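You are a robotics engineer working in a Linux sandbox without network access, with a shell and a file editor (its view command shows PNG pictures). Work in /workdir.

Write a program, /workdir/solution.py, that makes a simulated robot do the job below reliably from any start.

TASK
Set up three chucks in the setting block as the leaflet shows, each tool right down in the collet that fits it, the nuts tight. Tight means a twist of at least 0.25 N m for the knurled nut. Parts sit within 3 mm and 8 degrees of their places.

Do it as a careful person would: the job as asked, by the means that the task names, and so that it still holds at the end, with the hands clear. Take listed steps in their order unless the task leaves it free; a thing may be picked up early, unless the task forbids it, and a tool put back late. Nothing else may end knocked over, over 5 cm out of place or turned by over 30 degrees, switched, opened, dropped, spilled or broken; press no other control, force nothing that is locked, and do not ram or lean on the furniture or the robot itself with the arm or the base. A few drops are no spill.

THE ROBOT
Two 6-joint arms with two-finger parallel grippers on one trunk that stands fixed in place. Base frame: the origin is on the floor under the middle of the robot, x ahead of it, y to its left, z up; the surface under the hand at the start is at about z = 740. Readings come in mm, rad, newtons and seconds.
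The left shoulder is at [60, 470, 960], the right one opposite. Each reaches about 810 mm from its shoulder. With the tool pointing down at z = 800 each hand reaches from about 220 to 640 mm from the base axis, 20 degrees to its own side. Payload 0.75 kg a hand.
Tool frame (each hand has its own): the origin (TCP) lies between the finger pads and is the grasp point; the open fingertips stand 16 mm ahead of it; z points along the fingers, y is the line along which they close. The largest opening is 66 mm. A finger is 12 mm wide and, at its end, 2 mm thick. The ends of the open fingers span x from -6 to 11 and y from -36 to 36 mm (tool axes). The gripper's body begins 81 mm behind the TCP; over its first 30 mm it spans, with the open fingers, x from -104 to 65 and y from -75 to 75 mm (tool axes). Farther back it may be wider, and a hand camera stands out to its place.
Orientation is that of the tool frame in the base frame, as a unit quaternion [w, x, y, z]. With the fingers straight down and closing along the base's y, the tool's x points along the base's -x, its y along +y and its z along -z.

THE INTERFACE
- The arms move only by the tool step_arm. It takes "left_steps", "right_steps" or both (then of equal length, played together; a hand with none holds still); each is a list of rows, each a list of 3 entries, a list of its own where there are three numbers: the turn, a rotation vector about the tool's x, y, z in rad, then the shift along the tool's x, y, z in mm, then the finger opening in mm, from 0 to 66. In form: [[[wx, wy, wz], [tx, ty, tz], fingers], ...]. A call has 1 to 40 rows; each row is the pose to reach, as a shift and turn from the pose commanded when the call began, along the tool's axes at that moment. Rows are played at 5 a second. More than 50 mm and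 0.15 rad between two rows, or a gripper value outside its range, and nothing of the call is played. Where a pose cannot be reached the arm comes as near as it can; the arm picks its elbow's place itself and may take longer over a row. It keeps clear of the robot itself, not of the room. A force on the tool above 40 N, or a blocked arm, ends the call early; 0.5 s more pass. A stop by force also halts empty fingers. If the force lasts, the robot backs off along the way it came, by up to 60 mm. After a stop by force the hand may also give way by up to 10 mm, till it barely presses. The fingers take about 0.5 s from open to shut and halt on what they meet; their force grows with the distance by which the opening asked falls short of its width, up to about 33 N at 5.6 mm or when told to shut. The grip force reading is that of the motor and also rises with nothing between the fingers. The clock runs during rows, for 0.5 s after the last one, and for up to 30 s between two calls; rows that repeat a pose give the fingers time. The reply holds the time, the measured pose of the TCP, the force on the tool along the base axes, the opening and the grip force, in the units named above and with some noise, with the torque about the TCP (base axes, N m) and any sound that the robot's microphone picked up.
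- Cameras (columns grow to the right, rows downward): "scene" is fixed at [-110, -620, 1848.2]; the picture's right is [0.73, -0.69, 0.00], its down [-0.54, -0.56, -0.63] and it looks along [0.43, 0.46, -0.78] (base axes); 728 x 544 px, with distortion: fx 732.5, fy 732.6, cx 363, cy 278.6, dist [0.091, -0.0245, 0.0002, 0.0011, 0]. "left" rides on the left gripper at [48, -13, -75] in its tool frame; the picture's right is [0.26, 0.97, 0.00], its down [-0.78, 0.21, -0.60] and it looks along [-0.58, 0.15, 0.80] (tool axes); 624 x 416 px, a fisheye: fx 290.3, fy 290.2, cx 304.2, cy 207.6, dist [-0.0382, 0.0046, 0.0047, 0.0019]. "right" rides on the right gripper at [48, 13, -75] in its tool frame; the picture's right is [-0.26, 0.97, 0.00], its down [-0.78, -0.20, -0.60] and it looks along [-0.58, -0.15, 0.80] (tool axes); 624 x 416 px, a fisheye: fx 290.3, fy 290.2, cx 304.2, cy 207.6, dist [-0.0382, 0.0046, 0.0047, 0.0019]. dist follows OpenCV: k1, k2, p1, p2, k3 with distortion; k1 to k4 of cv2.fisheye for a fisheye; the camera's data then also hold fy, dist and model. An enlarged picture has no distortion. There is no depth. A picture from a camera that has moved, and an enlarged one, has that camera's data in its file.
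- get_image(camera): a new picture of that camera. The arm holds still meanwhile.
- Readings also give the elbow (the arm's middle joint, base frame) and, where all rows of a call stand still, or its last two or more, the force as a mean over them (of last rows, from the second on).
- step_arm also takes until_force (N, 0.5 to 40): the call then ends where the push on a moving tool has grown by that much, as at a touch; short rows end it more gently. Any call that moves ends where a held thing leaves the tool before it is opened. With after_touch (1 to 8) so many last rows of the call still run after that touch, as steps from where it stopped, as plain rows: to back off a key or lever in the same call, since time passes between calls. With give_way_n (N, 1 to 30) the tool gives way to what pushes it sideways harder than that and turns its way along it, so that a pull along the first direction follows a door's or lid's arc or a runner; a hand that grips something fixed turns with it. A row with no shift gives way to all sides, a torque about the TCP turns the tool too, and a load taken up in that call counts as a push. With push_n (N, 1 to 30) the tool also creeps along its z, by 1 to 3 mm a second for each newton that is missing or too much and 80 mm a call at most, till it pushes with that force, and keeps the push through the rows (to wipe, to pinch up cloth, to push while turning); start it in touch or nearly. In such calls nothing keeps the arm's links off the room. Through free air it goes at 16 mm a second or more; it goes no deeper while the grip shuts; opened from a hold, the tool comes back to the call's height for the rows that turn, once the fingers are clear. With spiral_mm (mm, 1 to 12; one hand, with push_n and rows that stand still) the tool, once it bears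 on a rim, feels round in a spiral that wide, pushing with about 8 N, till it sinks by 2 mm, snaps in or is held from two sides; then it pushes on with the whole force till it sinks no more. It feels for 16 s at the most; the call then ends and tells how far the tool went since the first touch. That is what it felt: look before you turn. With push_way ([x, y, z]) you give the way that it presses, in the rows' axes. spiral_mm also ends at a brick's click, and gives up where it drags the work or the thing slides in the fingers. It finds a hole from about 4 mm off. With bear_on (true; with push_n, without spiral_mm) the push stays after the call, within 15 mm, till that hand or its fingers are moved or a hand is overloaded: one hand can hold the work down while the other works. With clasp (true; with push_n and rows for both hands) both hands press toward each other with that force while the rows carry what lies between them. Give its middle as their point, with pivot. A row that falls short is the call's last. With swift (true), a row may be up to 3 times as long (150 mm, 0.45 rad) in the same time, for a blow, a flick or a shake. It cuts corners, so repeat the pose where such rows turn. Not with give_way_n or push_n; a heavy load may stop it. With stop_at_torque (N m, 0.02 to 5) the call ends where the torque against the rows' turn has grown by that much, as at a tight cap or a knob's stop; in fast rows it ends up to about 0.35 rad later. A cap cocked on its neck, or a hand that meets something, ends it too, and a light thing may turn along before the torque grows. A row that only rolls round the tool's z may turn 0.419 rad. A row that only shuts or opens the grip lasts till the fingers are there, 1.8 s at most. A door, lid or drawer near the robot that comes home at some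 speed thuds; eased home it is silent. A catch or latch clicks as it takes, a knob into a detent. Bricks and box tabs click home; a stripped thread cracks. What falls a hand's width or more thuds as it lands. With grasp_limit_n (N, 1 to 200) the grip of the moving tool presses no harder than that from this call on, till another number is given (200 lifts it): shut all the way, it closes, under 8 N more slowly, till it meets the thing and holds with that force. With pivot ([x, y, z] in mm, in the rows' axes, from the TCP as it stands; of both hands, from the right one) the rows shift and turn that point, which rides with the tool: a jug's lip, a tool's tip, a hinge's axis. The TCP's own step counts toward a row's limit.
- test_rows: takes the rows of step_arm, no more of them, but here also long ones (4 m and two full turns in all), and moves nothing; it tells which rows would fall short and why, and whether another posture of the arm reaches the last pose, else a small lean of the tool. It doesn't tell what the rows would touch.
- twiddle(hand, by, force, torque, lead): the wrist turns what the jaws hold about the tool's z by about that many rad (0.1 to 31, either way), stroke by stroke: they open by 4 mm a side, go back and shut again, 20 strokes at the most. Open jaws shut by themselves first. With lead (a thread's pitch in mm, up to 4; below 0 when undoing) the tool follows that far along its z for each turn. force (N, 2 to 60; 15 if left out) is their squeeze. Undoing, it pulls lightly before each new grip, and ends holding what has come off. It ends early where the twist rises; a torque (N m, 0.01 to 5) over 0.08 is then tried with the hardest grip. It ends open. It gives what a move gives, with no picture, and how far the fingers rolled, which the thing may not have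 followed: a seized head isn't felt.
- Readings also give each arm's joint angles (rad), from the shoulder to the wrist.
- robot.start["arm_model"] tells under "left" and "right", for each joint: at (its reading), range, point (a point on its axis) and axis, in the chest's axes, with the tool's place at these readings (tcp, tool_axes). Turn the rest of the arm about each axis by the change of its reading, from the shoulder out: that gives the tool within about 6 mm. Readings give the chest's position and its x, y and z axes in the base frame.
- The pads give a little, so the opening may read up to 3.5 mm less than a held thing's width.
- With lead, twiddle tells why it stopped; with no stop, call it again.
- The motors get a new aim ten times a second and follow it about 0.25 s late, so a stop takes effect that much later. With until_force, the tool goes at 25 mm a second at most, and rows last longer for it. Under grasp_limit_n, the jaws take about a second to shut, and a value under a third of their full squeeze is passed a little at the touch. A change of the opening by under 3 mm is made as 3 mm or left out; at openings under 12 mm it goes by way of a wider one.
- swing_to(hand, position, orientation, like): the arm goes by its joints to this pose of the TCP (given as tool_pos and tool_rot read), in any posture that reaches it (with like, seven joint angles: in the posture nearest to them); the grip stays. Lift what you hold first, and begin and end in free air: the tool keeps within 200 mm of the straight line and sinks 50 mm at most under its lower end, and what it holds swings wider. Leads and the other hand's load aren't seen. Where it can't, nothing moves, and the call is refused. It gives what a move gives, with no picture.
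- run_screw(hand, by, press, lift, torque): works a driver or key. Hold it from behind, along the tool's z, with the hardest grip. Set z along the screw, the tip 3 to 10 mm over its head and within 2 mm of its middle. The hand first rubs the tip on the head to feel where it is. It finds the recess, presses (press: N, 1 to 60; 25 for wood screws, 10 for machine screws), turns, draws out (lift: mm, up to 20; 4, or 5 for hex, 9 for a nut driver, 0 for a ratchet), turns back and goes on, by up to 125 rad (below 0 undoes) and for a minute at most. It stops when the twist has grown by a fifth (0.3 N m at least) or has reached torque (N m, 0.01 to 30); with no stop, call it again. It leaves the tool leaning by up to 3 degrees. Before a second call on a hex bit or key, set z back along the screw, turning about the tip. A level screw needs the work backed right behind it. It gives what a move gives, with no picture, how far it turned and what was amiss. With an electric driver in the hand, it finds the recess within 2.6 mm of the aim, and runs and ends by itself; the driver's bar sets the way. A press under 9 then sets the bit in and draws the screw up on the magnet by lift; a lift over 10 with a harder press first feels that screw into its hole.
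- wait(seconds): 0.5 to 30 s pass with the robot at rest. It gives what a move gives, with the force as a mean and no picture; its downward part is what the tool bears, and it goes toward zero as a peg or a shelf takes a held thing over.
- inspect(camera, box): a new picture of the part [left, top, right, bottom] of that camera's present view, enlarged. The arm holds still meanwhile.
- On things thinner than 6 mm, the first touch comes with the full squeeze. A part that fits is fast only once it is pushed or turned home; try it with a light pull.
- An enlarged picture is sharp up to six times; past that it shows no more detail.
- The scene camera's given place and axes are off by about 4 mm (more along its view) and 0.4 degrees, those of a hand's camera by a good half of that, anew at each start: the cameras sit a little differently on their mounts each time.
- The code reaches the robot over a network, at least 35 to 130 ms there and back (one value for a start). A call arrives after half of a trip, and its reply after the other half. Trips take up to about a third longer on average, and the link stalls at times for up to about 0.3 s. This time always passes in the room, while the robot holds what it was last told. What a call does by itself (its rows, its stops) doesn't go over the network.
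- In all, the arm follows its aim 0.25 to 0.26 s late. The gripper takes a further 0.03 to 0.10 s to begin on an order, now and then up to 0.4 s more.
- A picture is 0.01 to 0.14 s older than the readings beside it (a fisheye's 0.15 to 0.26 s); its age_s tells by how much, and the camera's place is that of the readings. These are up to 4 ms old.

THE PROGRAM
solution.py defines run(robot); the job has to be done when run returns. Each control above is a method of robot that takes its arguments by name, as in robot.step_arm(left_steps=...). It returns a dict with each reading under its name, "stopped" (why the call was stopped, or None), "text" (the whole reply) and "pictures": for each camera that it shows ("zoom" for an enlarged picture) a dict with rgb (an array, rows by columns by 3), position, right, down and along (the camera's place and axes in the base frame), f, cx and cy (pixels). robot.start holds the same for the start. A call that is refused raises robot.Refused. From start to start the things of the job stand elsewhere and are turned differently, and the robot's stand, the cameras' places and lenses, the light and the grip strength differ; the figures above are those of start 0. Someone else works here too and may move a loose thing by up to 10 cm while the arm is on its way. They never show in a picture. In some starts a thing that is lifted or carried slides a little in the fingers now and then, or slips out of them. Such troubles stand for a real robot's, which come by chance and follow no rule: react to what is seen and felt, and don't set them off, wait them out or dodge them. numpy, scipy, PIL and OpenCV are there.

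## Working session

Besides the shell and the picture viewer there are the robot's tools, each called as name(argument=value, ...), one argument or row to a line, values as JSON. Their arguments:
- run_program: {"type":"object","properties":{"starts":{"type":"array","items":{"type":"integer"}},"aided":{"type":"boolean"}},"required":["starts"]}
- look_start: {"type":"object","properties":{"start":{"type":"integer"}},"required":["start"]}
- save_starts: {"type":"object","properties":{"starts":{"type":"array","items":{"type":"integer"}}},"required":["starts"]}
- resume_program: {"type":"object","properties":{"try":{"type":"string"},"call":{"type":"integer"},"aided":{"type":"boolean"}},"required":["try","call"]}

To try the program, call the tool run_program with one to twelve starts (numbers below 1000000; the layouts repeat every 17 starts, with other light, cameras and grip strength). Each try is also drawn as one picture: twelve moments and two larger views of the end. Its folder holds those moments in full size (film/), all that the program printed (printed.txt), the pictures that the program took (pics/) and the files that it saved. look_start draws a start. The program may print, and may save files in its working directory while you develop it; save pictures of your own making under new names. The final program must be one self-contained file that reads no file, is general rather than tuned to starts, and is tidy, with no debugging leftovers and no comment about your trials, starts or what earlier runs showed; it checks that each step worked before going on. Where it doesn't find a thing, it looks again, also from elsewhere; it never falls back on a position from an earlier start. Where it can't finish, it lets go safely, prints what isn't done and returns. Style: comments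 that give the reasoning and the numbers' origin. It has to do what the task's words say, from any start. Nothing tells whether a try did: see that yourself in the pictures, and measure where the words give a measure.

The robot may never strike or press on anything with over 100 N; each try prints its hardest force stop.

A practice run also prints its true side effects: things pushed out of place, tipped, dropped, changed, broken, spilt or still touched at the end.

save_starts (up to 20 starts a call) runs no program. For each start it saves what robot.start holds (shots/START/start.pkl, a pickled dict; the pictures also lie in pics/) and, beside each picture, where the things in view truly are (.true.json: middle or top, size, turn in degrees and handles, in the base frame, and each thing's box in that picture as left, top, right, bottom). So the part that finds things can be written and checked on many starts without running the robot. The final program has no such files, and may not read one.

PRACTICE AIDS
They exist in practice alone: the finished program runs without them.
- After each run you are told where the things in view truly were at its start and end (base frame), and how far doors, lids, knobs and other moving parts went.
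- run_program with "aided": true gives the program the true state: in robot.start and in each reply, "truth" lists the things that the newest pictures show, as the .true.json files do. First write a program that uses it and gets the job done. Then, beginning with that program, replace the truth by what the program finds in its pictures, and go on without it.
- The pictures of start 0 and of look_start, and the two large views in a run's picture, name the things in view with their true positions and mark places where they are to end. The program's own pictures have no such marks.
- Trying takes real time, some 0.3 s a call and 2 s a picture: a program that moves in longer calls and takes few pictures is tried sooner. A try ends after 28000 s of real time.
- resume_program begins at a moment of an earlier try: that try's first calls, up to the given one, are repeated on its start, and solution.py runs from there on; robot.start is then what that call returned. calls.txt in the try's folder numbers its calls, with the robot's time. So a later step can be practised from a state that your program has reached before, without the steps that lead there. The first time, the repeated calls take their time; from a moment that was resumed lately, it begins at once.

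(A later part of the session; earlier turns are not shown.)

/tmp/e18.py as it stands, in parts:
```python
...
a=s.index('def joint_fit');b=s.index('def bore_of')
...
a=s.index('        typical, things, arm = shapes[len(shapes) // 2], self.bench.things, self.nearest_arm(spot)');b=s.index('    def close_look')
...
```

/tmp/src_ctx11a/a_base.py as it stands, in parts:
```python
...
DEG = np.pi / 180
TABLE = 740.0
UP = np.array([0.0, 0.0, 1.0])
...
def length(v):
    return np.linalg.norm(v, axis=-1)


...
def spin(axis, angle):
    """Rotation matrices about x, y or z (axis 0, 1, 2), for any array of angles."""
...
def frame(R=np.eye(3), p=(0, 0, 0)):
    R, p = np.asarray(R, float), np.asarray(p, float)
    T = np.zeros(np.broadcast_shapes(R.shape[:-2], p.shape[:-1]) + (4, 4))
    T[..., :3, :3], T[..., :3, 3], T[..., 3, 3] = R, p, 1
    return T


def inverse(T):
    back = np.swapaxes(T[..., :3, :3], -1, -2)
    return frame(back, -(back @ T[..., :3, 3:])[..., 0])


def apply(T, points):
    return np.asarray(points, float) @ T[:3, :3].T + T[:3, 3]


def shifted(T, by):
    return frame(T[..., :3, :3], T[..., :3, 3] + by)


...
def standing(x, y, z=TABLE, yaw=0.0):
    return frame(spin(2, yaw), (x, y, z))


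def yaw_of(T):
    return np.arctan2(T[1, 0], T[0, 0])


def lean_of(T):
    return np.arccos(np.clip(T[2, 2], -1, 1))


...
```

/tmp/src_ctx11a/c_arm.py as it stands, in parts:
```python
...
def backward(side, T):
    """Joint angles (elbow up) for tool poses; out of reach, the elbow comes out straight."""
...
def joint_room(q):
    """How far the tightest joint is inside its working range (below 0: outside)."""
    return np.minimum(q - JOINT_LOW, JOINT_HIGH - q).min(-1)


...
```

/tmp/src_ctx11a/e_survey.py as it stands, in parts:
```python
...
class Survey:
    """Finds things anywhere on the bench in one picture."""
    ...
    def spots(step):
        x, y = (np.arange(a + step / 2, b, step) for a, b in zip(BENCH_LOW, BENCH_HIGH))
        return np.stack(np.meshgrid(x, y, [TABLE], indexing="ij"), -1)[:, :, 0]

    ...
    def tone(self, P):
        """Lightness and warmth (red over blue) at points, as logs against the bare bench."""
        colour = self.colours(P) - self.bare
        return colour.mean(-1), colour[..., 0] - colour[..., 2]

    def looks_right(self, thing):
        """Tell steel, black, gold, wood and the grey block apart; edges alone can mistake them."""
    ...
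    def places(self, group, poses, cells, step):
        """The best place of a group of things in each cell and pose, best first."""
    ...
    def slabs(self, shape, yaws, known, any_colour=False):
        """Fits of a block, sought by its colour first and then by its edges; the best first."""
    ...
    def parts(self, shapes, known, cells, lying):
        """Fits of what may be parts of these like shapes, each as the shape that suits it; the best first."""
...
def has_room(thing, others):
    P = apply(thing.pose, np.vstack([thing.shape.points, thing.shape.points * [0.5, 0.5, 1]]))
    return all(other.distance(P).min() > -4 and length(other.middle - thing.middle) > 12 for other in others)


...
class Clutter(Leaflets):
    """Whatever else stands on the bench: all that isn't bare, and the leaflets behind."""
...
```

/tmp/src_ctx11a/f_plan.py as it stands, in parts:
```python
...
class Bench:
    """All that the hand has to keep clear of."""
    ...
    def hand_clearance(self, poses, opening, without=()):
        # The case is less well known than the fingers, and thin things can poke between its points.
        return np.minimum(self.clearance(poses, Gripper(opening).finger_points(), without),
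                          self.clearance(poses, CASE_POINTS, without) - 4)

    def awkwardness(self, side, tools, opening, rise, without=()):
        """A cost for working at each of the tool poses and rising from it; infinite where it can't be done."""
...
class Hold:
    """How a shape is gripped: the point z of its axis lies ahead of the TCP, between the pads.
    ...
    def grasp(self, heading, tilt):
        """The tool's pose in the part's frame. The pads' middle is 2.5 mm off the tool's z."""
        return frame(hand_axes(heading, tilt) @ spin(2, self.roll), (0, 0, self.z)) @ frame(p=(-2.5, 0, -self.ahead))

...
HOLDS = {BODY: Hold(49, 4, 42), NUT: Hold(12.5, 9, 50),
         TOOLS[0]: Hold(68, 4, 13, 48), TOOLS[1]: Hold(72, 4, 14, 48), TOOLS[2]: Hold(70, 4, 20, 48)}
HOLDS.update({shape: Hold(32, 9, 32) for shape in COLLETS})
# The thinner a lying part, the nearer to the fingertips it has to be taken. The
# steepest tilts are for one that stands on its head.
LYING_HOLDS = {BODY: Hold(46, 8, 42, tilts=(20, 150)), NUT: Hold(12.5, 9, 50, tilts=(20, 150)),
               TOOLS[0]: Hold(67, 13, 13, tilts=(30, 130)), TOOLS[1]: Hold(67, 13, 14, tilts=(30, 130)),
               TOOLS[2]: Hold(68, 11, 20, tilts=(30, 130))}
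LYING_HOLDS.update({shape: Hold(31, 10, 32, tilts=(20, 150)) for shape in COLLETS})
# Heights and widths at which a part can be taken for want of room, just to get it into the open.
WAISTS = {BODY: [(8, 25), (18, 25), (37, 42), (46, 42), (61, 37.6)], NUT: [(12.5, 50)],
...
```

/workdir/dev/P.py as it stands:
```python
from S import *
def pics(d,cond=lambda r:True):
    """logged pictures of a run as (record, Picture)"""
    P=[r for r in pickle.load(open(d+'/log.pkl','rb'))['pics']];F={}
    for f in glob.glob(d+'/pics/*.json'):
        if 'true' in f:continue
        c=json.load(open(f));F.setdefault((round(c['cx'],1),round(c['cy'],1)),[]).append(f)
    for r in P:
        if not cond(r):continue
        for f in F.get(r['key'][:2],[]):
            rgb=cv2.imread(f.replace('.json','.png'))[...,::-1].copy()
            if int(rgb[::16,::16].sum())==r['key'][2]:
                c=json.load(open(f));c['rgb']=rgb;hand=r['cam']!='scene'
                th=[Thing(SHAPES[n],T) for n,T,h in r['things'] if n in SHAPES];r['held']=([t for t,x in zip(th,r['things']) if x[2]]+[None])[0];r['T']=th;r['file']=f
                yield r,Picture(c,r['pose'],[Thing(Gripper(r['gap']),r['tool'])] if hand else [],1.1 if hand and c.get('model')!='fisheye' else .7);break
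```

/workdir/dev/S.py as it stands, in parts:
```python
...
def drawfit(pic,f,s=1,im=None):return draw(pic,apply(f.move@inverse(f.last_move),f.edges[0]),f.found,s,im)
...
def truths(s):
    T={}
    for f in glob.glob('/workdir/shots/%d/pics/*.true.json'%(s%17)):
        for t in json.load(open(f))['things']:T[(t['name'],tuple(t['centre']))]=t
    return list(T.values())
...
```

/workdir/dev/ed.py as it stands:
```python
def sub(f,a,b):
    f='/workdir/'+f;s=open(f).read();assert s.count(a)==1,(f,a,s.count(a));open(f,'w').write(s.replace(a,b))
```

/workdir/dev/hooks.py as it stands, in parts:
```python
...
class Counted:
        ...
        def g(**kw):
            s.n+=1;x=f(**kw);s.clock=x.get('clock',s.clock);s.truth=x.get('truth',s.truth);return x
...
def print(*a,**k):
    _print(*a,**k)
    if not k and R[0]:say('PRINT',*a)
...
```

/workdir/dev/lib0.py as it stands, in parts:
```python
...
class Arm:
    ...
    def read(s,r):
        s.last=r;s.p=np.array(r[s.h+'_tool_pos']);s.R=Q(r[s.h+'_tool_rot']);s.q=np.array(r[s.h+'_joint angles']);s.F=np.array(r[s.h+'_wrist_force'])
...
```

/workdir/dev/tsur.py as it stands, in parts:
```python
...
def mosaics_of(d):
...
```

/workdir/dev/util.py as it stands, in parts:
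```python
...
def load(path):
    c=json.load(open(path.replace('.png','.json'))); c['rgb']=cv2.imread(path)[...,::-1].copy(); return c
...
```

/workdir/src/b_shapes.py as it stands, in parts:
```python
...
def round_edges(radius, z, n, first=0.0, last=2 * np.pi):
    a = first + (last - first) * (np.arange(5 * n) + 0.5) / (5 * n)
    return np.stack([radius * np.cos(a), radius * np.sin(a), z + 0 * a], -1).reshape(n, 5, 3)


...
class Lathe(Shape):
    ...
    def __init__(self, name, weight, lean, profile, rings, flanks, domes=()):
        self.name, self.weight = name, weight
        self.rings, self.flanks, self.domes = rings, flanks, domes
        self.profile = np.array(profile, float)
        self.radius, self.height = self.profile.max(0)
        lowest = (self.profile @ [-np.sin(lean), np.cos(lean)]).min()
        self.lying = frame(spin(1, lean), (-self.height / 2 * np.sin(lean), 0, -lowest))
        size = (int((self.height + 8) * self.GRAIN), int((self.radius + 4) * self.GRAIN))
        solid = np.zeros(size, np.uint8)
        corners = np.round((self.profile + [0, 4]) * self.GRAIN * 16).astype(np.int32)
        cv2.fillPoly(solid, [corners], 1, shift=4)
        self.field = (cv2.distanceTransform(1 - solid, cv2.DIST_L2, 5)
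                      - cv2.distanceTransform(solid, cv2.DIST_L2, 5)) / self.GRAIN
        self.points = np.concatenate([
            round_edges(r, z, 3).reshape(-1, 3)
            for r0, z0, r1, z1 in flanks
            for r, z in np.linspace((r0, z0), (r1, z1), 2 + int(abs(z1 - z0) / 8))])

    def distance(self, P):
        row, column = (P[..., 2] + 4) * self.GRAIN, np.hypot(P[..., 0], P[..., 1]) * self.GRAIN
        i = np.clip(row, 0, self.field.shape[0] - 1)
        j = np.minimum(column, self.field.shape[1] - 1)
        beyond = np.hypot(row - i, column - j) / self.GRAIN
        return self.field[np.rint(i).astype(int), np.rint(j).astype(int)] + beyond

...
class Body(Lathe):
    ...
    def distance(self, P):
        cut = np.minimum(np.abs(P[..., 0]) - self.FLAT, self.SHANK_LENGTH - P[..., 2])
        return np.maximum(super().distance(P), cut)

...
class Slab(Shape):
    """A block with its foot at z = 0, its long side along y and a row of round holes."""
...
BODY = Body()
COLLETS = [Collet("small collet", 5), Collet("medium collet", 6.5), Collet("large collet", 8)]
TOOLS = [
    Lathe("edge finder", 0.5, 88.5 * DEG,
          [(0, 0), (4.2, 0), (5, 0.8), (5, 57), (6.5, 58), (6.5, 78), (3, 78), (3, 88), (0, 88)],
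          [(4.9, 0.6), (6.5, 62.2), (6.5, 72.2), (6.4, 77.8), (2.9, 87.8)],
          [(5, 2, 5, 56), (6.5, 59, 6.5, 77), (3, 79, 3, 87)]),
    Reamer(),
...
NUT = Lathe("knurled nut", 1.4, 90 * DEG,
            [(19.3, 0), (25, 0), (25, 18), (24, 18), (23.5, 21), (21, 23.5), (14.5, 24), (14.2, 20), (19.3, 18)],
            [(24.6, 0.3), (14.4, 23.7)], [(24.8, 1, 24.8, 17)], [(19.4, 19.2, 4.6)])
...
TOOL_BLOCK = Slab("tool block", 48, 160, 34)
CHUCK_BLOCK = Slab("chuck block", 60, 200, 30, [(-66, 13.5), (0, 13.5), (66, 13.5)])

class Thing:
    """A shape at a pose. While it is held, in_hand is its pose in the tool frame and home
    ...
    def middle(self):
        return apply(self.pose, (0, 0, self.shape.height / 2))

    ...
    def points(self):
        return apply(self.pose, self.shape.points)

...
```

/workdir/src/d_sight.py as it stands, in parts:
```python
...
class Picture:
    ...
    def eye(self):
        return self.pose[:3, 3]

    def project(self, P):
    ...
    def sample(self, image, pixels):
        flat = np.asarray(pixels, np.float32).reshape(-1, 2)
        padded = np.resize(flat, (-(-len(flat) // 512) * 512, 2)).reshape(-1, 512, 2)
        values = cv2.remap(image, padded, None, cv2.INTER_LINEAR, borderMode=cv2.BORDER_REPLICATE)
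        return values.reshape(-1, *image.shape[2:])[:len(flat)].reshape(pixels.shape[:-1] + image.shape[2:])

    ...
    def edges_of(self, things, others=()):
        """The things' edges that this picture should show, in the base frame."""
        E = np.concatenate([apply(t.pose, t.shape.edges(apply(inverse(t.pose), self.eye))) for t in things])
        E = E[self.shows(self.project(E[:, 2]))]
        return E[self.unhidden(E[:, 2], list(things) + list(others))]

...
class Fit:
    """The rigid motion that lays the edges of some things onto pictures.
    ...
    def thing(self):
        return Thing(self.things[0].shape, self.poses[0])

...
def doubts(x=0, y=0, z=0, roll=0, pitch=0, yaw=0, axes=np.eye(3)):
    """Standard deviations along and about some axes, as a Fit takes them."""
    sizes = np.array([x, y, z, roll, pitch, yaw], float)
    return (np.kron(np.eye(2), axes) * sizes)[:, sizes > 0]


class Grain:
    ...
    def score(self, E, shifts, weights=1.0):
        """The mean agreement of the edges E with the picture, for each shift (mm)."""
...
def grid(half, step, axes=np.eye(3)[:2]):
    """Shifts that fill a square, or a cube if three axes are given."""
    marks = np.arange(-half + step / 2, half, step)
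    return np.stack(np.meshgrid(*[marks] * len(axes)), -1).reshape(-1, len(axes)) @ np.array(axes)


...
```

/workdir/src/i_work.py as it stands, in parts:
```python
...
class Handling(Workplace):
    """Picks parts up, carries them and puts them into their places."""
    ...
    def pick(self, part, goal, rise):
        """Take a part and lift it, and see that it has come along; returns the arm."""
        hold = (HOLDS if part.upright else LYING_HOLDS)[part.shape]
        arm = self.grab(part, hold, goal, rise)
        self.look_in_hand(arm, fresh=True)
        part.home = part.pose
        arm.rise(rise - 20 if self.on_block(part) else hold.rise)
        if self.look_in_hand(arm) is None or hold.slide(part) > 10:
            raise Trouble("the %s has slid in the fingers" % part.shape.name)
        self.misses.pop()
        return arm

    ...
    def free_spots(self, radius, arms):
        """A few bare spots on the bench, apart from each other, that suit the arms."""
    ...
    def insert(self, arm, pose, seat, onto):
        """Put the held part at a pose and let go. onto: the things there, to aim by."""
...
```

View /tmp/m.png

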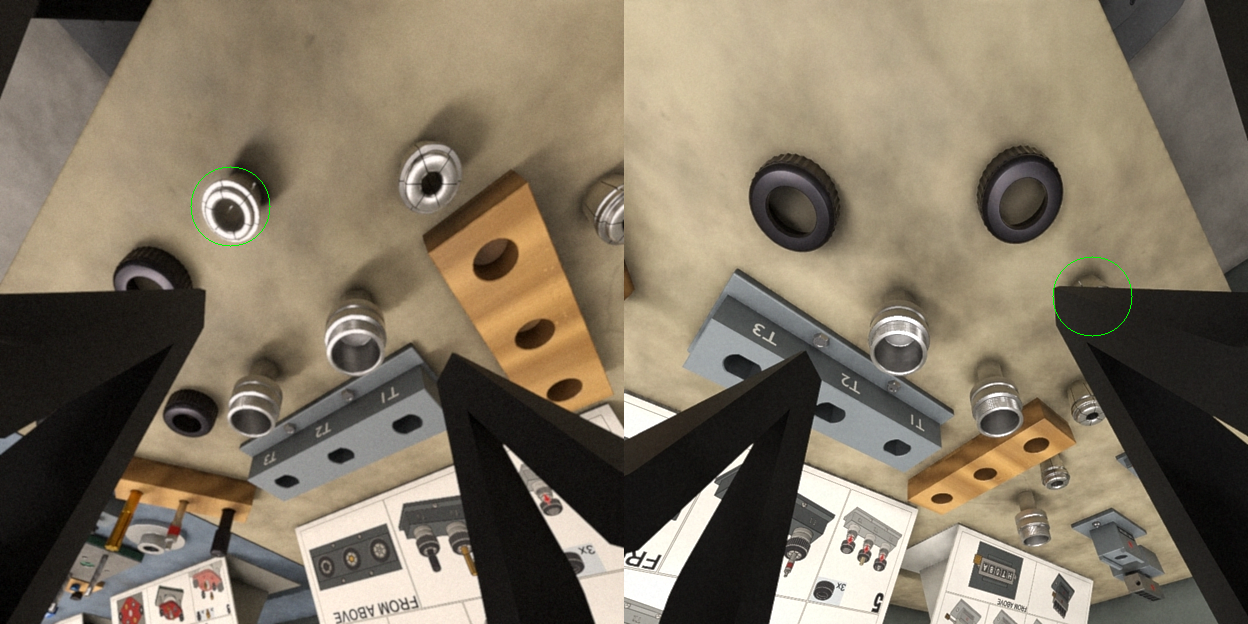

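```bash
cd /workdir/dev && cat > t72.py <<'EOF'
from P import *
d='/workdir/runs/042_start72'
r,p=next(pics(d,lambda r:r['n']==61 and r['cam']!='scene'))
print([(t.shape.name,t.middle.round()) for t in r['T']])
s=Survey(p);things=r['T']
print('bare',s.bare)
for f in s.slabs(CHUCK_BLOCK,np.arange(0,180,3)*DEG,things):print('slab',f.thing.middle,yaw_of(f.thing.pose)/DEG,f.good,f.seen)
f=Fit([p],[Thing(CHUCK_BLOCK,standing(475,185,TABLE,90*DEG))],doubts(4,4,yaw=.04),(4,2,1,1),things);print('true slab',f.thing.middle,f.good,f.seen)
cells=list(s.cells(620));print(len(cells),[c[:2] for c in cells if length(c[:2]-(281,78))<45])
pl=s.places([Thing(COLLETS[1],np.eye(4))],[np.eye(4)],cells,2.0)
for k,q in enumerate(pl[:12]):
    t=Thing(COLLETS[1],q);print(k,q[:3,3],has_room(t,things),s.looks_right(t),np.median(s.tone(apply(t.pose,t.shape.points*[.85,.85,1])),1),[(f.good,f.seen) for f in [Fit([p],[Thing(c,q)],doubts(4,4),(2,1,1),things) for c in COLLETS]])
for f in s.parts(COLLETS,things,cells,False):print(f.thing.shape.name,f.thing.middle,f.good,f.seen)
EOF
python3 t72.py
```

```text
[('setting block', array([492.,  -5., 760.])), ('tool block', array([ 454., -227.,  757.])), ('edge finder', array([ 454., -226.,  790.])), ('reamer', array([ 408., -254.,  794.])), ('test bar', array([ 503., -198.,  788.])), ('knurled nut', array([ 303., -228.,  752.])), ('knurled nut', array([ 376., -109.,  752.]))]
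bare [-0.55 -0.63 -0.8 ]
slab [473.86 185.88 755.  ] 90.43894250388205 39 69
slab [539.46 186.13 755.  ] 89.6357214686678 31 46
true slab [473.87 185.88 755.  ] 39 69
126 [array([270.,  50.]), array([270.,  90.]), array([310.,  50.]), array([310.,  90.])]
0 [281.  81. 740.] True True [ 0.15 -0.13] [(32, 93), (35, 94), (45, 96)]
1 [339. 177. 740.] True True [ 0.1  -0.12] [(53, 92), (29, 93), (48, 95)]
2 [573. 191. 740.] True False [-0.58  0.51] [(8, 17), (8, 17), (8, 17)]
3 [369. -95. 740.] True False [-1.58 -0.03] [(35, 78), (40, 80), (37, 82)]
4 [423. 253. 740.] True True [-0.21 -0.01] [(28, 37), (28, 37), (28, 37)]
5 [373. -93. 740.] True False [-1.61 -0.03] [(34, 80), (34, 81), (29, 84)]
6 [307. -11. 740.] True False [-1.32  0.01] [(9, 25), (9, 25), (9, 25)]
7 [407. -47. 740.] True True [-0.42 -0.11] [(31, 92), (30, 93), (35, 95)]
8 [271.   1. 740.] True False [-1.36  0.03] [(15, 42), (15, 42), (18, 45)]
9 [451. 231. 740.] True True [-0.21  0.13] [(27, 81), (21, 82), (20, 81)]
10 [405.  75. 740.] True True [-0.36 -0.12] [(37, 94), (36, 95), (40, 97)]
11 [369. -89. 740.] True False [-1.62  0.  ] [(34, 92), (39, 93), (34, 95)]
small collet [339.45 175.82 760.  ] 53 92
small collet [423.11 252.72 760.  ] 28 37
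```

```bash
cd /workdir/dev && cat > t72b.py <<'EOF'
from P import *
d='/workdir/runs/042_start72'
r,p=next(pics(d,lambda r:r['n']==61 and r['cam']!='scene'))
things=r['T'];im=None
for dz,tl in ((0,0),(2,0),(2,.01)):
  fs=[Fit([p],[Thing(CHUCK_BLOCK,standing(475,185,TABLE,90*DEG))],doubts(4,4,dz,tl,tl,yaw=.04),(4,2,1,1),things),
    Fit([p],[Thing(COLLETS[2],standing(281,81))],doubts(4,4,dz,tl,tl),(2,1,1),things),Fit([p],[Thing(COLLETS[0],standing(339,177))],doubts(4,4,dz,tl,tl),(2,1,1),things),
    Fit([p],[Thing(BODY,standing(387,91))],doubts(4,4,dz,tl,tl),(2,1,1),things)]
  print([(f.thing.middle.round(1),f.good,f.seen) for f in fs])
  if dz==0:
    for f in fs:im=drawfit(p,f,3,im)
cv2.imwrite('/tmp/m.png',im[380:1300,500:,::-1])
EOF
python3 t72b.py
```

```text
[(array([473.9, 185.9, 755. ]), 39, 69), (array([281.5,  80.8, 760. ]), 45, 96), (array([339.4, 175.8, 760. ]), 53, 92), (array([385.9,  91.4, 773. ]), 94, 123)]
[(array([474.4, 186.1, 753.7]), 43, 70), (array([281.5,  80.8, 760.1]), 45, 96), (array([339.4, 175.8, 760.2]), 53, 92), (array([386.4,  91. , 771.9]), 94, 123)]
[(array([474.4, 186.1, 754. ]), 40, 70), (array([281.5,  80.8, 760.1]), 45, 96), (array([339.4, 175.8, 760.2]), 53, 92), (array([386.4,  90.9, 771.9]), 95, 123)]
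```

View /tmp/m.png

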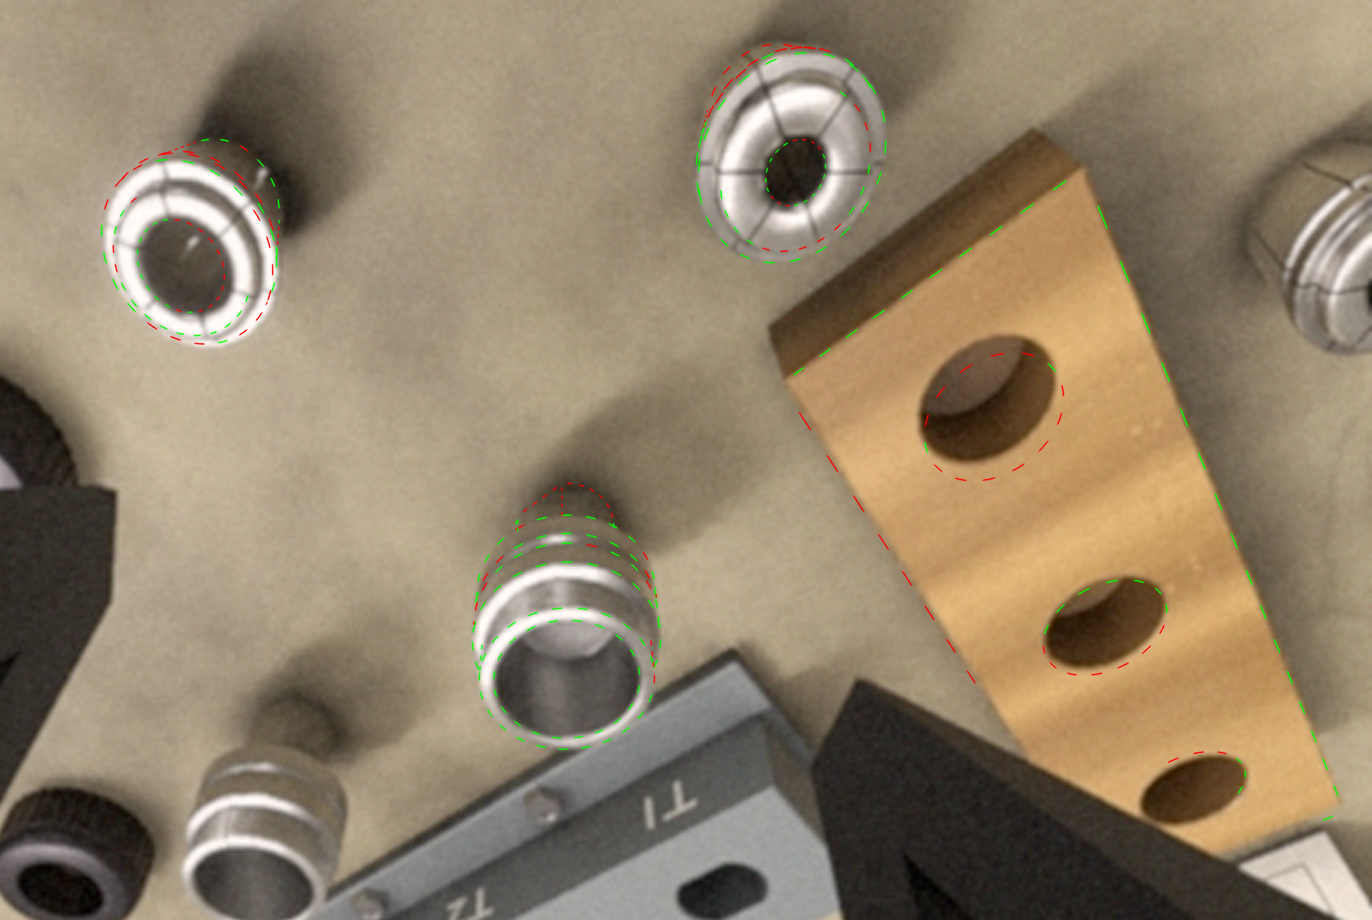

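```bash
cd /workdir/dev && python3 - <<'EOF'
from P import *
for t in truths(4):
    if 'block' in t['name']:print(t)
d='/workdir/runs/042_start72'
RP=[(r,p) for r,p in pics(d,lambda r:r['n'] in (61,72,76,87) and r['cam']!='scene')]
best=[]
for w in (54,56,58,60):
  for span in (196,200,204):
    for pitch in (66,68,70,72):
      for rad in (12.5,13,13.5,14):
        S=Slab('c',w,span,30,[(-pitch,rad),(0,rad),(pitch,rad)])
        fs=[Fit([p],[Thing(S,standing(475,185,TABLE,90*DEG))],doubts(3,3,2,.005,.005,yaw=.02),(3,2,1,.5),[]) for r,p in RP]
        best.append((sum(f.good for f in fs)/sum(f.seen for f in fs),w,span,pitch,rad,[(f.good,f.seen) for f in fs]))
for b in sorted(best)[::-1][:8]:print(b)
EOF
cat tsur.py
```

```text
{'name': 'chuck block', 'centre': [475.0, 182.0, 755.0], 'size': [60.0, 200.0, 30.0], 'yaw': -90.0, 'tilt': 0, 'foot_top_z': [740.0, 770.0], 'box': [220, 62, 296, 209]}
{'name': 'tool block', 'centre': [453.0, -229.0, 757.0], 'size': [48.0, 160.0, 34.0], 'yaw': -60.0, 'tilt': 0, 'foot_top_z': [740.0, 774.0], 'box': [-14, 12, 92, 155]}
(0.9681528662420382, 60, 200, 70, 13.5, [(67, 70), (91, 94), (73, 77), (73, 73)])
(0.9208860759493671, 60, 200, 70, 13, [(69, 70), (94, 94), (67, 80), (61, 72)])
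(0.9119496855345912, 58, 196, 68, 13, [(68, 70), (85, 94), (65, 81), (72, 73)])
(0.78125, 60, 196, 70, 13.5, [(57, 71), (71, 94), (58, 81), (64, 74)])
(0.7611464968152867, 60, 200, 68, 13.5, [(46, 69), (80, 94), (59, 78), (54, 73)])
(0.7603833865814696, 60, 204, 70, 13.5, [(58, 70), (55, 94), (62, 76), (63, 73)])
(0.7554858934169278, 60, 196, 68, 13, [(55, 71), (74, 94), (57, 80), (55, 74)])
(0.74375, 60, 196, 70, 13, [(59, 71), (81, 94), (47, 81), (51, 74)])
# offline survey test over saved mosaics
from P import *
def mosaic_of(d):
    fs=sorted(glob.glob(d+'/pics/*zoom.json'));w=loadpic(d+'/pics/000_scene.png');J=[json.load(open(f)) for f in fs]
    T=[(f,j) for f,j in zip(fs,J) if length(np.array(j['position'])-w.eye)<1]
    groups=[]
    for f,j in T:
        n=int(f.split('/')[-1][:3])
        if groups and abs(groups[-1][-1][1]/j['f']-1)<.04 and n==groups[-1][-1][2]+1:groups[-1].append((f,j['f'],n))
        else:groups.append([(f,j['f'],n)])
    g=[g for g in groups if g[0][1]<3.9*w.focal[0]];g=max(g,key=len)
    return stitched([loadpic(f.replace('.json','.png')) for f,_,_ in g],w),w
def check(known,s):
    T=[t for t in truths(s) if t['name'] in SHAPES];msg=''
    for t in T:
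        kind=lambda n:n.split()[-1] if 'collet' in n else n
        d=min([length(k.middle[:2]-t['centre'][:2]) for k in known if k and kind(k.shape.name)==kind(t['name'])]+[999])
        if d>22:msg+=' MISS %s %s'%(t['name'],t['centre'][:2])
    return msg
def mosaics_of(d):
    fs=sorted(glob.glob(d+'/pics/*zoom.json'),key=lambda f:int(f.split('/')[-1].split('_')[0]));w=loadpic(d+'/pics/000_scene.png');J=[json.load(open(f)) for f in fs]
    T=[(f,j) for f,j in zip(fs,J) if length(np.array(j['position'])-w.eye)<1];groups=[]
    for f,j in T:
        n=int(f.split('/')[-1].split('_')[0])
        if groups and abs(groups[-1][-1][1]/j['f']-1)<.04 and n==groups[-1][-1][2]+1:groups[-1].append((f,j['f'],n))
        else:groups.append([(f,j['f'],n)])
    pose=[r['pose'] for r in pickle.load(open(d+'/log.pkl','rb'))['pics'] if r['cam']=='scene'][-1];w.pose=pose
    G=[g for g in groups if g[0][1]<4.9*w.focal[0] and len(g)>=3];k=max(len(g) for g in G)
    return [(g[0][2],stitched([loadpic(f.replace('.json','.png'),pose) for f,_,_ in g],w)) for g in G if len(g)==k]
```

```bash
cd /workdir && sed -i 's/\[(-66, 13.5), (0, 13.5), (66, 13.5)\]/[(-70, 13.5), (0, 13.5), (70, 13.5)]/' src/b_shapes.py && python3 - <<'EOF'
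import glob,json,re
seen=set()
for d in sorted(glob.glob('runs/0[34]*_start*')):
    s=int(d.split('start')[1])
    try:c=json.load(open(d+'/pics/000_scene.json'));t=open(d+'/out.txt').read()
    except Exception as e:continue
    first=t.split('survey')[0]
    print(d[5:],s%17,[round(x) for x in c['position']],'search',first.count(' search '),'close',first.count(' close '),end=' || ' if len(seen)%2==0 else '\n');seen.add(d)
EOF
```

```text
030_start21 4 [257, -527, 1537] search 0 close 0 || 030_start31 14 [285, 492, 1480] search 0 close 0
030_start32 15 [12, -1016, 1547] search 0 close 0 || 030_start33 16 [146, -1033, 1570] search 0 close 0
031_start21 4 [257, -527, 1537] search 0 close 0 || 031_start31 14 [285, 492, 1480] search 0 close 0
031_start32 15 [12, -1016, 1547] search 0 close 0 || 031_start33 16 [146, -1033, 1570] search 0 close 0
032_start34 0 [279, 359, 1572] search 0 close 0 || 032_start35 1 [359, 631, 1364] search 0 close 0
032_start36 2 [13, -958, 1511] search 0 close 0 || 032_start40 6 [81, -766, 1708] search 0 close 0
033_start35 1 [359, 631, 1364] search 0 close 0 || 034_start34 0 [279, 359, 1572] search 0 close 0
034_start35 1 [359, 631, 1364] search 0 close 0 || 034_start41 7 [8, -682, 1796] search 0 close 0
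034_start42 8 [113, -997, 1590] search 0 close 0 || 035_start0 0 [-110, -620, 1848] search 1 close 0
035_start23 6 [167, -605, 1520] search 0 close 0 || 035_start41 7 [8, -682, 1796] search 0 close 0
035_start7 7 [-289, -1167, 1722] search 1 close 0 || 036_start0 0 [-110, -620, 1848] search 1 close 2
036_start23 6 [167, -605, 1520] search 0 close 2 || 036_start7 7 [-289, -1167, 1722] search 8 close 10
037_start43 9 [65, -763, 1402] search 0 close 1 || 037_start44 10 [193, -772, 1371] search 0 close 0
037_start45 11 [441, 625, 1336] search 0 close 0 || 037_start46 12 [179, -1075, 1531] search 0 close 1
038_start45 11 [441, 625, 1336] search 0 close 0 || 038_start46 12 [179, -1075, 1531] search 0 close 0
038_start47 13 [197, 649, 1432] search 0 close 4 || 038_start48 14 [40, 254, 1603] search 0 close 3
039_start49 15 [385, -688, 1510] search 0 close 0 || 039_start50 16 [311, -634, 1545] search 0 close 1
039_start51 0 [265, 555, 1359] search 0 close 1 || 039_start52 1 [450, 598, 1424] search 0 close 1
039_start53 2 [180, -875, 1691] search 0 close 0 || 039_start54 3 [201, -695, 1364] search 0 close 1
039_start55 4 [210, -552, 1506] search 0 close 0 || 039_start56 5 [297, -788, 1503] search 0 close 0
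040_start57 6 [138, 620, 1890] search 0 close 2 || 040_start58 7 [430, 538, 1539] search 0 close 1
040_start59 8 [201, 550, 1511] search 0 close 0 || 040_start60 9 [107, -1010, 1705] search 0 close 0
041_start61 10 [62, 336, 1555] search 0 close 2 || 041_start62 11 [584, 605, 1366] search 0 close 1
041_start63 12 [198, -630, 1523] search 0 close 1 || 041_start64 13 [168, 633, 1439] search 0 close 1
041_start65 14 [200, 473, 1482] search 0 close 2 || 041_start66 15 [286, -746, 1432] search 0 close 1
041_start67 16 [276, -760, 1390] search 0 close 1 || 041_start68 0 [-42, -998, 1544] search 2 close 7
042_start69 1 [363, 537, 1487] search 0 close 2 || 042_start70 2 [330, -542, 1561] search 0 close 0
042_start71 3 [125, -930, 1625] search 0 close 2 || 042_start72 4 [-272, -1160, 1774] search 30 close 11
```

```bash
cd /workdir/dev && cat > t70.py <<'EOF'
from tsur import *
d='/workdir/runs/042_start70'
M=mosaics_of(d);print([n for n,_ in M])
r,p=next(pics(d,lambda r:r['n']==320))
things=[t for t in r['T'] if t is not r['held']];print([(t.shape.name[:7],*t.middle[:2].round()) for t in r['T']])
pic=[m for n,m in M if n<320][-1]
s=Survey(pic);cl=Clutter(s,things[0],r['T']);print(cl.foot)
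B=Bench(things,cl)
P=Survey.spots(4.0)+10*UP
D=B.distance(P.reshape(-1,3)).reshape(P.shape[:2])
im=cv2.resize(np.uint8(np.clip(D*8+30,0,255))[::-1,::-1],None,fx=4,fy=4,interpolation=0)
top=pic.sample(pic.rgb,pic.project(Survey.spots(1.0)))[::-1,::-1,::-1]
cv2.imwrite('/tmp/m.png',np.vstack([top[:im.shape[0],:im.shape[1]],cv2.cvtColor(im,cv2.COLOR_GRAY2BGR)]))
class W:pass
w=W();w.bench=B;w.first_things=[Thing(NUT,standing(325,0))];a=W();a.side='left'
for rad in (45,50):print(np.array(Handling.free_spots(w,rad,[a])))
EOF
python3 t70.py
```

```text
[62, 137, 196, 309, 335, 562]
[('setting', np.float64(540.0), np.float64(-11.0)), ('tool bl', np.float64(542.0), np.float64(-203.0)), ('chuck b', np.float64(526.0), np.float64(179.0)), ('edge fi', np.float64(543.0), np.float64(-203.0)), ('test ba', np.float64(595.0), np.float64(-184.0)), ('knurled', np.float64(384.0), np.float64(-62.0)), ('knurled', np.float64(324.0), np.float64(23.0)), ('knurled', np.float64(371.0), np.float64(-150.0)), ('chuck b', np.float64(541.0), np.float64(64.0)), ('small c', np.float64(541.0), np.float64(64.0)), ('large c', np.float64(436.0), np.float64(3.0)), ('chuck b', np.float64(540.0), np.float64(-11.0)), ('chuck b', np.float64(540.0), np.float64(-86.0)), ('reamer', np.float64(490.0), np.float64(-221.0)), ('medium ', np.float64(328.0), np.float64(145.0))]
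690.0
[[ 370.  110.  740.]
 [ 490.  270.  740.]
 [ 370.  170.  740.]
 [ 430.   90.  740.]
 [ 390.  250.  740.]
 [ 450. -150.  740.]]
[[ 370.  110.  740.]
 [ 490.  270.  740.]
 [ 370.  170.  740.]
 [ 430.   90.  740.]
 [ 370.  230.  740.]
 [ 350. -230.  740.]]
```

```bash
cd /workdir/dev && cat >> t70.py <<'EOF'
part=r['held'];in_hand=inverse(r['tool'])@part.pose;print(in_hand.round(2))
hold=HOLDS[part.shape]
for spot in Handling.free_spots(w,45,[a]):
    poses=frame(spin(2,Hold.HEADINGS),spot)
    roll=np.arctan2(in_hand[1,0],in_hand[1,1])
    for k in (0,np.pi):
        Q=poses@part.shape.lying@frame(spin(2,roll+k));T=Q@inverse(in_hand)
        c=B.awkwardness('left',T,hold.opening,hold.rise)
        room=joint_room(backward('left',T));cle=B.hand_clearance(shifted(T,4*UP),hold.opening)
        print(spot,k,'tilt',np.arccos(-T[0,2,2])/DEG,'x.z',T[0,2,0].round(2),'z',T[0,2,3].round(1),c.min(),room.max().round(2),cle.max().round(1),cle[room>0].max().round(1) if (room>0).any() else None)
EOF
python3 t70.py | tail -17
```

```text
 [ 350. -230.  740.]]
[[  0.87   0.06  -0.49  18.45]
 [ -0.08   1.    -0.02   0.16]
 [  0.49   0.06   0.87 -16.81]
 [  0.     0.     0.     1.  ]]
[370. 110. 740.] 0 tilt 69.62802108854193 x.z -0.94 z 762.8 inf 0.26 -16.1 -16.1
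[370. 110. 740.] 3.141592653589793 tilt 128.36722056191758 x.z 0.78 z 747.3 inf -0.33 -165.9 None
[490. 270. 740.] 0 tilt 69.62802108854193 x.z -0.94 z 762.8 inf 0.27 -16.1 -16.1
[490. 270. 740.] 3.141592653589793 tilt 128.36722056191758 x.z 0.78 z 747.3 inf -0.33 -165.9 None
[370. 170. 740.] 0 tilt 69.62802108854193 x.z -0.94 z 762.8 inf 0.25 -16.1 -16.1
[370. 170. 740.] 3.141592653589793 tilt 128.36722056191758 x.z 0.78 z 747.3 inf -0.33 -165.9 None
[430.  90. 740.] 0 tilt 69.62802108854193 x.z -0.94 z 762.8 inf 0.26 -16.1 -16.1
[430.  90. 740.] 3.141592653589793 tilt 128.36722056191758 x.z 0.78 z 747.3 inf -0.36 -165.9 None
[390. 250. 740.] 0 tilt 69.62802108854193 x.z -0.94 z 762.8 inf 0.25 -16.1 -16.1
[390. 250. 740.] 3.141592653589793 tilt 128.36722056191758 x.z 0.78 z 747.3 inf -0.33 -165.9 None
[ 450. -150.  740.] 0 tilt 69.62802108854193 x.z -0.94 z 762.8 inf -0.06 -16.1 None
[ 450. -150.  740.] 3.141592653589793 tilt 128.36722056191758 x.z 0.78 z 747.3 inf -0.58 -165.9 None
```

```bash
cd /workdir/dev && cat > t70b.py <<'EOF'
exec(open('t70.py').read().split("part=r['held']")[0].replace('print(','(').replace("cv2.imwrite","(lambda *a:0)"))
r,p=next(pics(d,lambda r:r['n']==292))
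part=[t for t in r['T'] if t.shape is COLLETS[1]][0];in_hand=inverse(r['tool'])@part.pose;print(in_hand.round(2),r['tool'].round(2),r['gap'])
grounded = shifted(part.pose, -np.r_[part.middle[:2], part.points[:, 2].min()]);print(grounded.round(2))
for spot in Handling.free_spots(w,50,[a]):
    T=frame(spin(2,Hold.HEADINGS),spot)@grounded@inverse(in_hand)
    room=joint_room(backward('left',T));cle=B.hand_clearance(shifted(T,4*UP),r['gap'])
    print(spot,T[0,2,3],B.awkwardness('left',T,r['gap'],100).min(),room.max(),cle.max())
E=Bench([])
for shape in [BODY,NUT,COLLETS[1]]+TOOLS:
    h=LYING_HOLDS[shape];g=h.grasp(0*h.tilts,h.tilts);print(shape.name)
    print('  tilt ',(h.tilts/DEG).round().astype(int))
    for nm,pose in (('stand',np.eye(4)),('lie  ',shape.lying),('lie2 ',shape.lying@frame(spin(2,np.pi))),('head ',frame(spin(1,np.pi),(0,0,shape.height)))):
        print(' ',nm,E.hand_clearance(shifted(standing(400,0)@pose@g,4*UP),HOLDS[shape].opening).round().clip(-9,99).astype(int))
EOF
python3 t70b.py
```

```text
[[  0.5    0.87  -0.     2.42]
 [ -0.87   0.5   -0.     0.22]
 [ -0.     0.     1.   -20.98]
 [  0.     0.     0.     1.  ]] [[ -0.55   0.84  -0.03 332.37]
 [  0.83   0.55   0.04 141.1 ]
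 [  0.05  -0.    -1.   756.86]
 [  0.     0.     0.     1.  ]] 55.9
[[-1.   -0.06 -0.03  0.55]
 [-0.06  1.    0.04 -0.8 ]
 [ 0.03  0.04 -1.   33.72]
 [ 0.    0.    0.    1.  ]]
[370. 110. 740.] 752.6558727349811 inf 0.4631574860013242 0.5069285357403714
[490. 270. 740.] 752.6558727349811 inf 0.46676673404899993 0.5069285357403714
[370. 170. 740.] 752.6558727349811 inf 0.5374412598630304 0.5069285357403714
[430.  90. 740.] 752.6558727349811 inf 0.3129642279162306 0.5069285357403714
[370. 230. 740.] 752.6558727349811 inf 0.49929837734768034 0.5069285357403714
[ 350. -230.  740.] 752.6558727349811 inf -0.25404716301178637 0.5069285357403714
chuck body
  tilt  [ 20  25  30  35  40  45  50  55  60  65  70  75  80  85  90  95 100 105 110 115 120 125 130 135 140 145 150]
  stand [24 24 24 24 24 24 24 24 24 15  1 -9 -9 -9 -9 -9 -9 -9 -9 -9 -9 -9 -9 -9 -9 -9 -9]
  lie   [-6  7 19 19 19 19 19 19 19 20 20 20 20 19 19 19 18 18 18 18 18 18 14  5 -3 -9 -9]
  lie2  [-9 -9 -9 -9 -9 -9 -9 -9 -9 -9 -9 -9 -9 -9 -9 -9 -9 -9 -9 -9 -9 -9 -9 -9 -9 -9 -9]
  head  [-9 -9 -9 -9 -9 -9 -9 -9 -9 -9 -9 -9 -9 -9 -9 -9 -9 -9 -9 -9 -9 -9  0 13 14 14 14]
knurled nut
  tilt  [ 20  25  30  35  40  45  50  55  60  65  70  75  80  85  90  95 100 105 110 115 120 125 130 135 140 145 150]
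  stand [ 8  7  7  7  7  7  7  4 -4 -9 -9 -9 -9 -9 -9 -9 -9 -9 -9 -9 -9 -9 -9 -9 -9 -9 -9]
  lie   [-9 -9 -9 -8  6 19 20 20 20 20 21 21 21 22 22 21 21 21 20 20 20 20 19 19 20 17  8]
  lie2  [-9 -9 -9 -9 -9 -9 -9 -9 -9 -9 -9 -9 -9 -9 -9 -9 -9 -9 -9 -9 -9 -9 -9 -9 -9 -9 -9]
  head  [-9 -9 -9 -9 -9 -9 -9 -9 -9 -9 -9 -9 -9 -9 -9 -9 -9 -9 -9 -9 -9 -9 -8  5  7  7  7]
medium collet
  tilt  [ 20  25  30  35  40  45  50  55  60  65  70  75  80  85  90  95 100 105 110 115 120 125 130 135 140 145 150]
  stand [24 24 24 24 24 24 24 23 15  5 -9 -9 -9 -9 -9 -9 -9 -9 -9 -9 -9 -9 -9 -9 -9 -9 -9]
  lie   [-9 -9 -5  8 12 12 12 12 13 13 13 14 14 14 13 13 12 12 12 12 11 11 11 10  2 -7 -9]
  lie2  [-9 -9 -9 -9 -9 -9 -9 -9 -9 -9 -9 -9 -9 -9 -9 -9 -9 -9 -9 -9 -9 -9 -9 -9 -9 -9 -9]
  head  [-9 -9 -9 -9 -9 -9 -9 -9 -9 -9 -9 -9 -9 -9 -9 -9 -9 -9 -9 -9 -9 -9 -9  4  5  5  5]
edge finder
  tilt  [ 30  35  40  45  50  55  60  65  70  75  80  85  90  95 100 105 110 115 120 125 130]
  stand [24 24 24 24 24 24 24 24 17  2 -9 -9 -9 -9 -9 -9 -9 -9 -9 -9 -9]
  lie   [-9 -9 -6  5  5  5  5  6  6  7  7  7  8  7  6  6  6  5  5  4  4]
  lie2  [-9 -9 -9 -9 -9 -9 -9 -9 -9 -9 -9 -9 -9 -9 -9 -9 -9 -9 -9 -9 -9]
  head  [-9 -9 -9 -9 -9 -9 -9 -9 -9 -9 -9 -9 -9 -9 -9 -9 -9 -9 -9 -9  4]
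reamer
  tilt  [ 30  35  40  45  50  55  60  65  70  75  80  85  90  95 100 105 110 115 120 125 130]
  stand [24 24 24 24 24 24 24 24 17  2 -9 -9 -9 -9 -9 -9 -9 -9 -9 -9 -9]
  lie   [-9 -9 -8  5  5  5  6  6  6  7  7  8  8  7  7  6  6  6  5  5  5]
  lie2  [-9 -9 -9 -9 -9 -9 -9 -9 -9 -9 -9 -9 -9 -9 -9 -9 -9 -9 -9 -9 -9]
  head  [-9 -9 -9 -9 -9 -9 -9 -9 -9 -9 -9 -9 -9 -9 -9 -9 -9 -9 -9 -1 12]
test bar
  tilt  [ 30  35  40  45  50  55  60  65  70  75  80  85  90  95 100 105 110 115 120 125 130]
  stand [24 24 24 24 24 24 24 24 17  3 -9 -9 -9 -9 -9 -9 -9 -9 -9 -9 -9]
  lie   [-9 -9 -2  7  7  7  7  8  8  8  9  9  9  9  8  8  7  7  7  6  6]
  lie2  [-9 -9 -9 -9 -9 -9 -9 -9 -9 -9 -9 -9 -9 -9 -9 -9 -9 -9 -9 -9 -9]
  head  [-9 -9 -9 -9 -9 -9 -9 -9 -9 -9 -9 -9 -9 -9 -9 -9 -9 -9 -9 -9 -2]
```

```bash
cd /workdir && python3 - <<'EOF'
import sys; sys.path.insert(0,'dev')
from ed import sub
sub('src/b_shapes.py','''        self.points = np.concatenate([
            round_edges(r, z, 3).reshape(-1, 3)
            for r0, z0, r1, z1 in flanks
            for r, z in np.linspace((r0, z0), (r1, z1), 2 + int(abs(z1 - z0) / 8))])
''','''        circles = [circle for r0, z0, r1, z1 in flanks
                   for circle in np.linspace((r0, z0), (r1, z1), 2 + int(abs(z1 - z0) / 8))]
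        top_rim = max(corner for corner in profile if corner[1] > self.height - 1)
        self.points = np.concatenate([round_edges(r, z, 3).reshape(-1, 3) for r, z in circles + [top_rim]])
''')
sub('src/f_plan.py','''# The thinner a lying part, the nearer to the fingertips it has to be taken. The
# steepest tilts are for one that stands on its head.
LYING_HOLDS = {BODY: Hold(46, 8, 42, tilts=(20, 150)), NUT: Hold(12.5, 9, 50, tilts=(20, 150)),
''','''# The thinner a lying part, the nearer to the fingertips it has to be taken. Past the
# steepest tilts, the hand camera would meet the bench when the part is laid down.
LYING_HOLDS = {BODY: Hold(46, 8, 42, tilts=(20, 130)), NUT: Hold(12.5, 9, 50, tilts=(20, 145)),
''')
sub('src/f_plan.py','''LYING_HOLDS.update({shape: Hold(31, 10, 32, tilts=(20, 150)) for shape in COLLETS})
''','''LYING_HOLDS.update({shape: Hold(31, 10, 32, tilts=(20, 130)) for shape in COLLETS})
# One that stands on its head has to be laid down too, so it is taken as high up as its collar allows.
HEAD_HOLDS = {**LYING_HOLDS, BODY: Hold(37, 8, 42, tilts=(110, 130))}
HEAD_HOLDS.update({shape: Hold(28, 10, 32, tilts=(110, 135)) for shape in COLLETS})
''')
sub('src/i_work.py','''        hold = (HOLDS if part.upright else LYING_HOLDS)[part.shape]
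''','''        hold = (HOLDS if part.upright else LYING_HOLDS if lean_of(part.pose) < 150 * DEG else HEAD_HOLDS)[part.shape]
''')
EOF
cd dev && python3 - <<'EOF'
from P import *
E=Bench([])
for shape in [BODY,NUT,COLLETS[1]]:
    h=HEAD_HOLDS[shape];tl=np.arange(120,151,2.5)*DEG;g=h.grasp(0*tl,tl);print(shape.name)
    print('  tilt ',(tl/DEG).round().astype(int))
    for nm,pose in (('lie  ',shape.lying),('head ',frame(spin(1,np.pi),(0,0,shape.height)))):
        print(' ',nm,E.hand_clearance(shifted(standing(400,0)@pose@g,4*UP),HOLDS[shape].opening).round().clip(-9,99).astype(int))
# share of the bench on which a head-stander can be taken
class W:pass
for shape in [BODY,NUT,COLLETS[1]]:
    h=HEAD_HOLDS[shape];print(shape.name)
    for x in range(620,270,-60):
        print(x,''.join('#' if min(E.awkwardness(s,standing(x,y)@frame(spin(1,np.pi),(0,0,shape.height))@h.grasps,h.opening,h.rise).min() for s in ('left','right'))<99 else '.' for y in range(330,-400,-60)))
d='/workdir/runs/042_start72'
r,p=next(pics(d,lambda r:r['n']==61 and r['cam']!='scene'))
s=Survey(p);things=r['T']
for q in (standing(281,81),standing(339,177)):
  for c in COLLETS:
    E=p.edges_of([Thing(c,q)]);sh=grid(3,.5);sc=s.grain.score(E,sh);q2=shifted(q,sh[sc.argmax()])
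    f=Fit([p],[Thing(c,q2)],doubts(4,4),(2,1,1),things);g=Fit([p],[Thing(c,q2)],doubts(4,4,2),(2,1,1),things)
    ms=[Fit([p],[Thing(c,shifted(q,b))],doubts(4,4,2),(2,1,1),things) for b in grid(3,1.5)];m=max(ms,key=lambda f:f.good)
    print(c.name,q2[:2,3],sc.max().round(2),f.good,f.seen,g.good,m.good,m.poses[0][:3,3])
EOF
```

```text
chuck body
  tilt  [120 123 125 128 130 132 135 138 140 142 145 148 150]
  lie   [16 16 16 16 12  7  3 -1 -6 -9 -9 -9 -9]
  head  [-9 -9 -4  2  9 16 22 23 23 23 23 23 23]
knurled nut
  tilt  [120 123 125 128 130 132 135 138 140 142 145 148 150]
  lie   [20 20 20 19 19 19 19 19 20 20 17 13  8]
  head  [-9 -9 -9 -9 -8 -1  5  7  7  7  7  7  7]
medium collet
  tilt  [120 123 125 128 130 132 135 138 140 142 145 148 150]
  lie   [11 11 11 11 11 11 10  6  1 -3 -8 -9 -9]
  head  [-9 -9 -9 -9 -7  0  7  8  8  8  8  8  8]
chuck body
620 #############
560 #############
500 #############
440 #############
380 #############
320 #############
knurled nut
620 #############
560 #############
500 #############
440 #############
380 #############
320 #############
medium collet
620 #############
560 #############
500 #############
440 #############
380 #############
320 #############
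small collet [282.25  79.25] 0.55 42 93 43 43 [282.54  79.71 739.39]
medium collet [282.25  80.25] 0.59 39 94 38 42 [282.88  79.38 740.43]
large collet [282.25  80.75] 0.68 49 96 48 52 [282.38  80.33 739.79]
small collet [339.75 175.75] 0.65 64 92 67 65 [340.16 175.63 739.11]
medium collet [339.75 175.75] 0.59 57 94 57 56 [340.26 175.82 740.03]
large collet [339.75 175.75] 0.59 59 95 60 63 [340.24 175.68 739.67]
```

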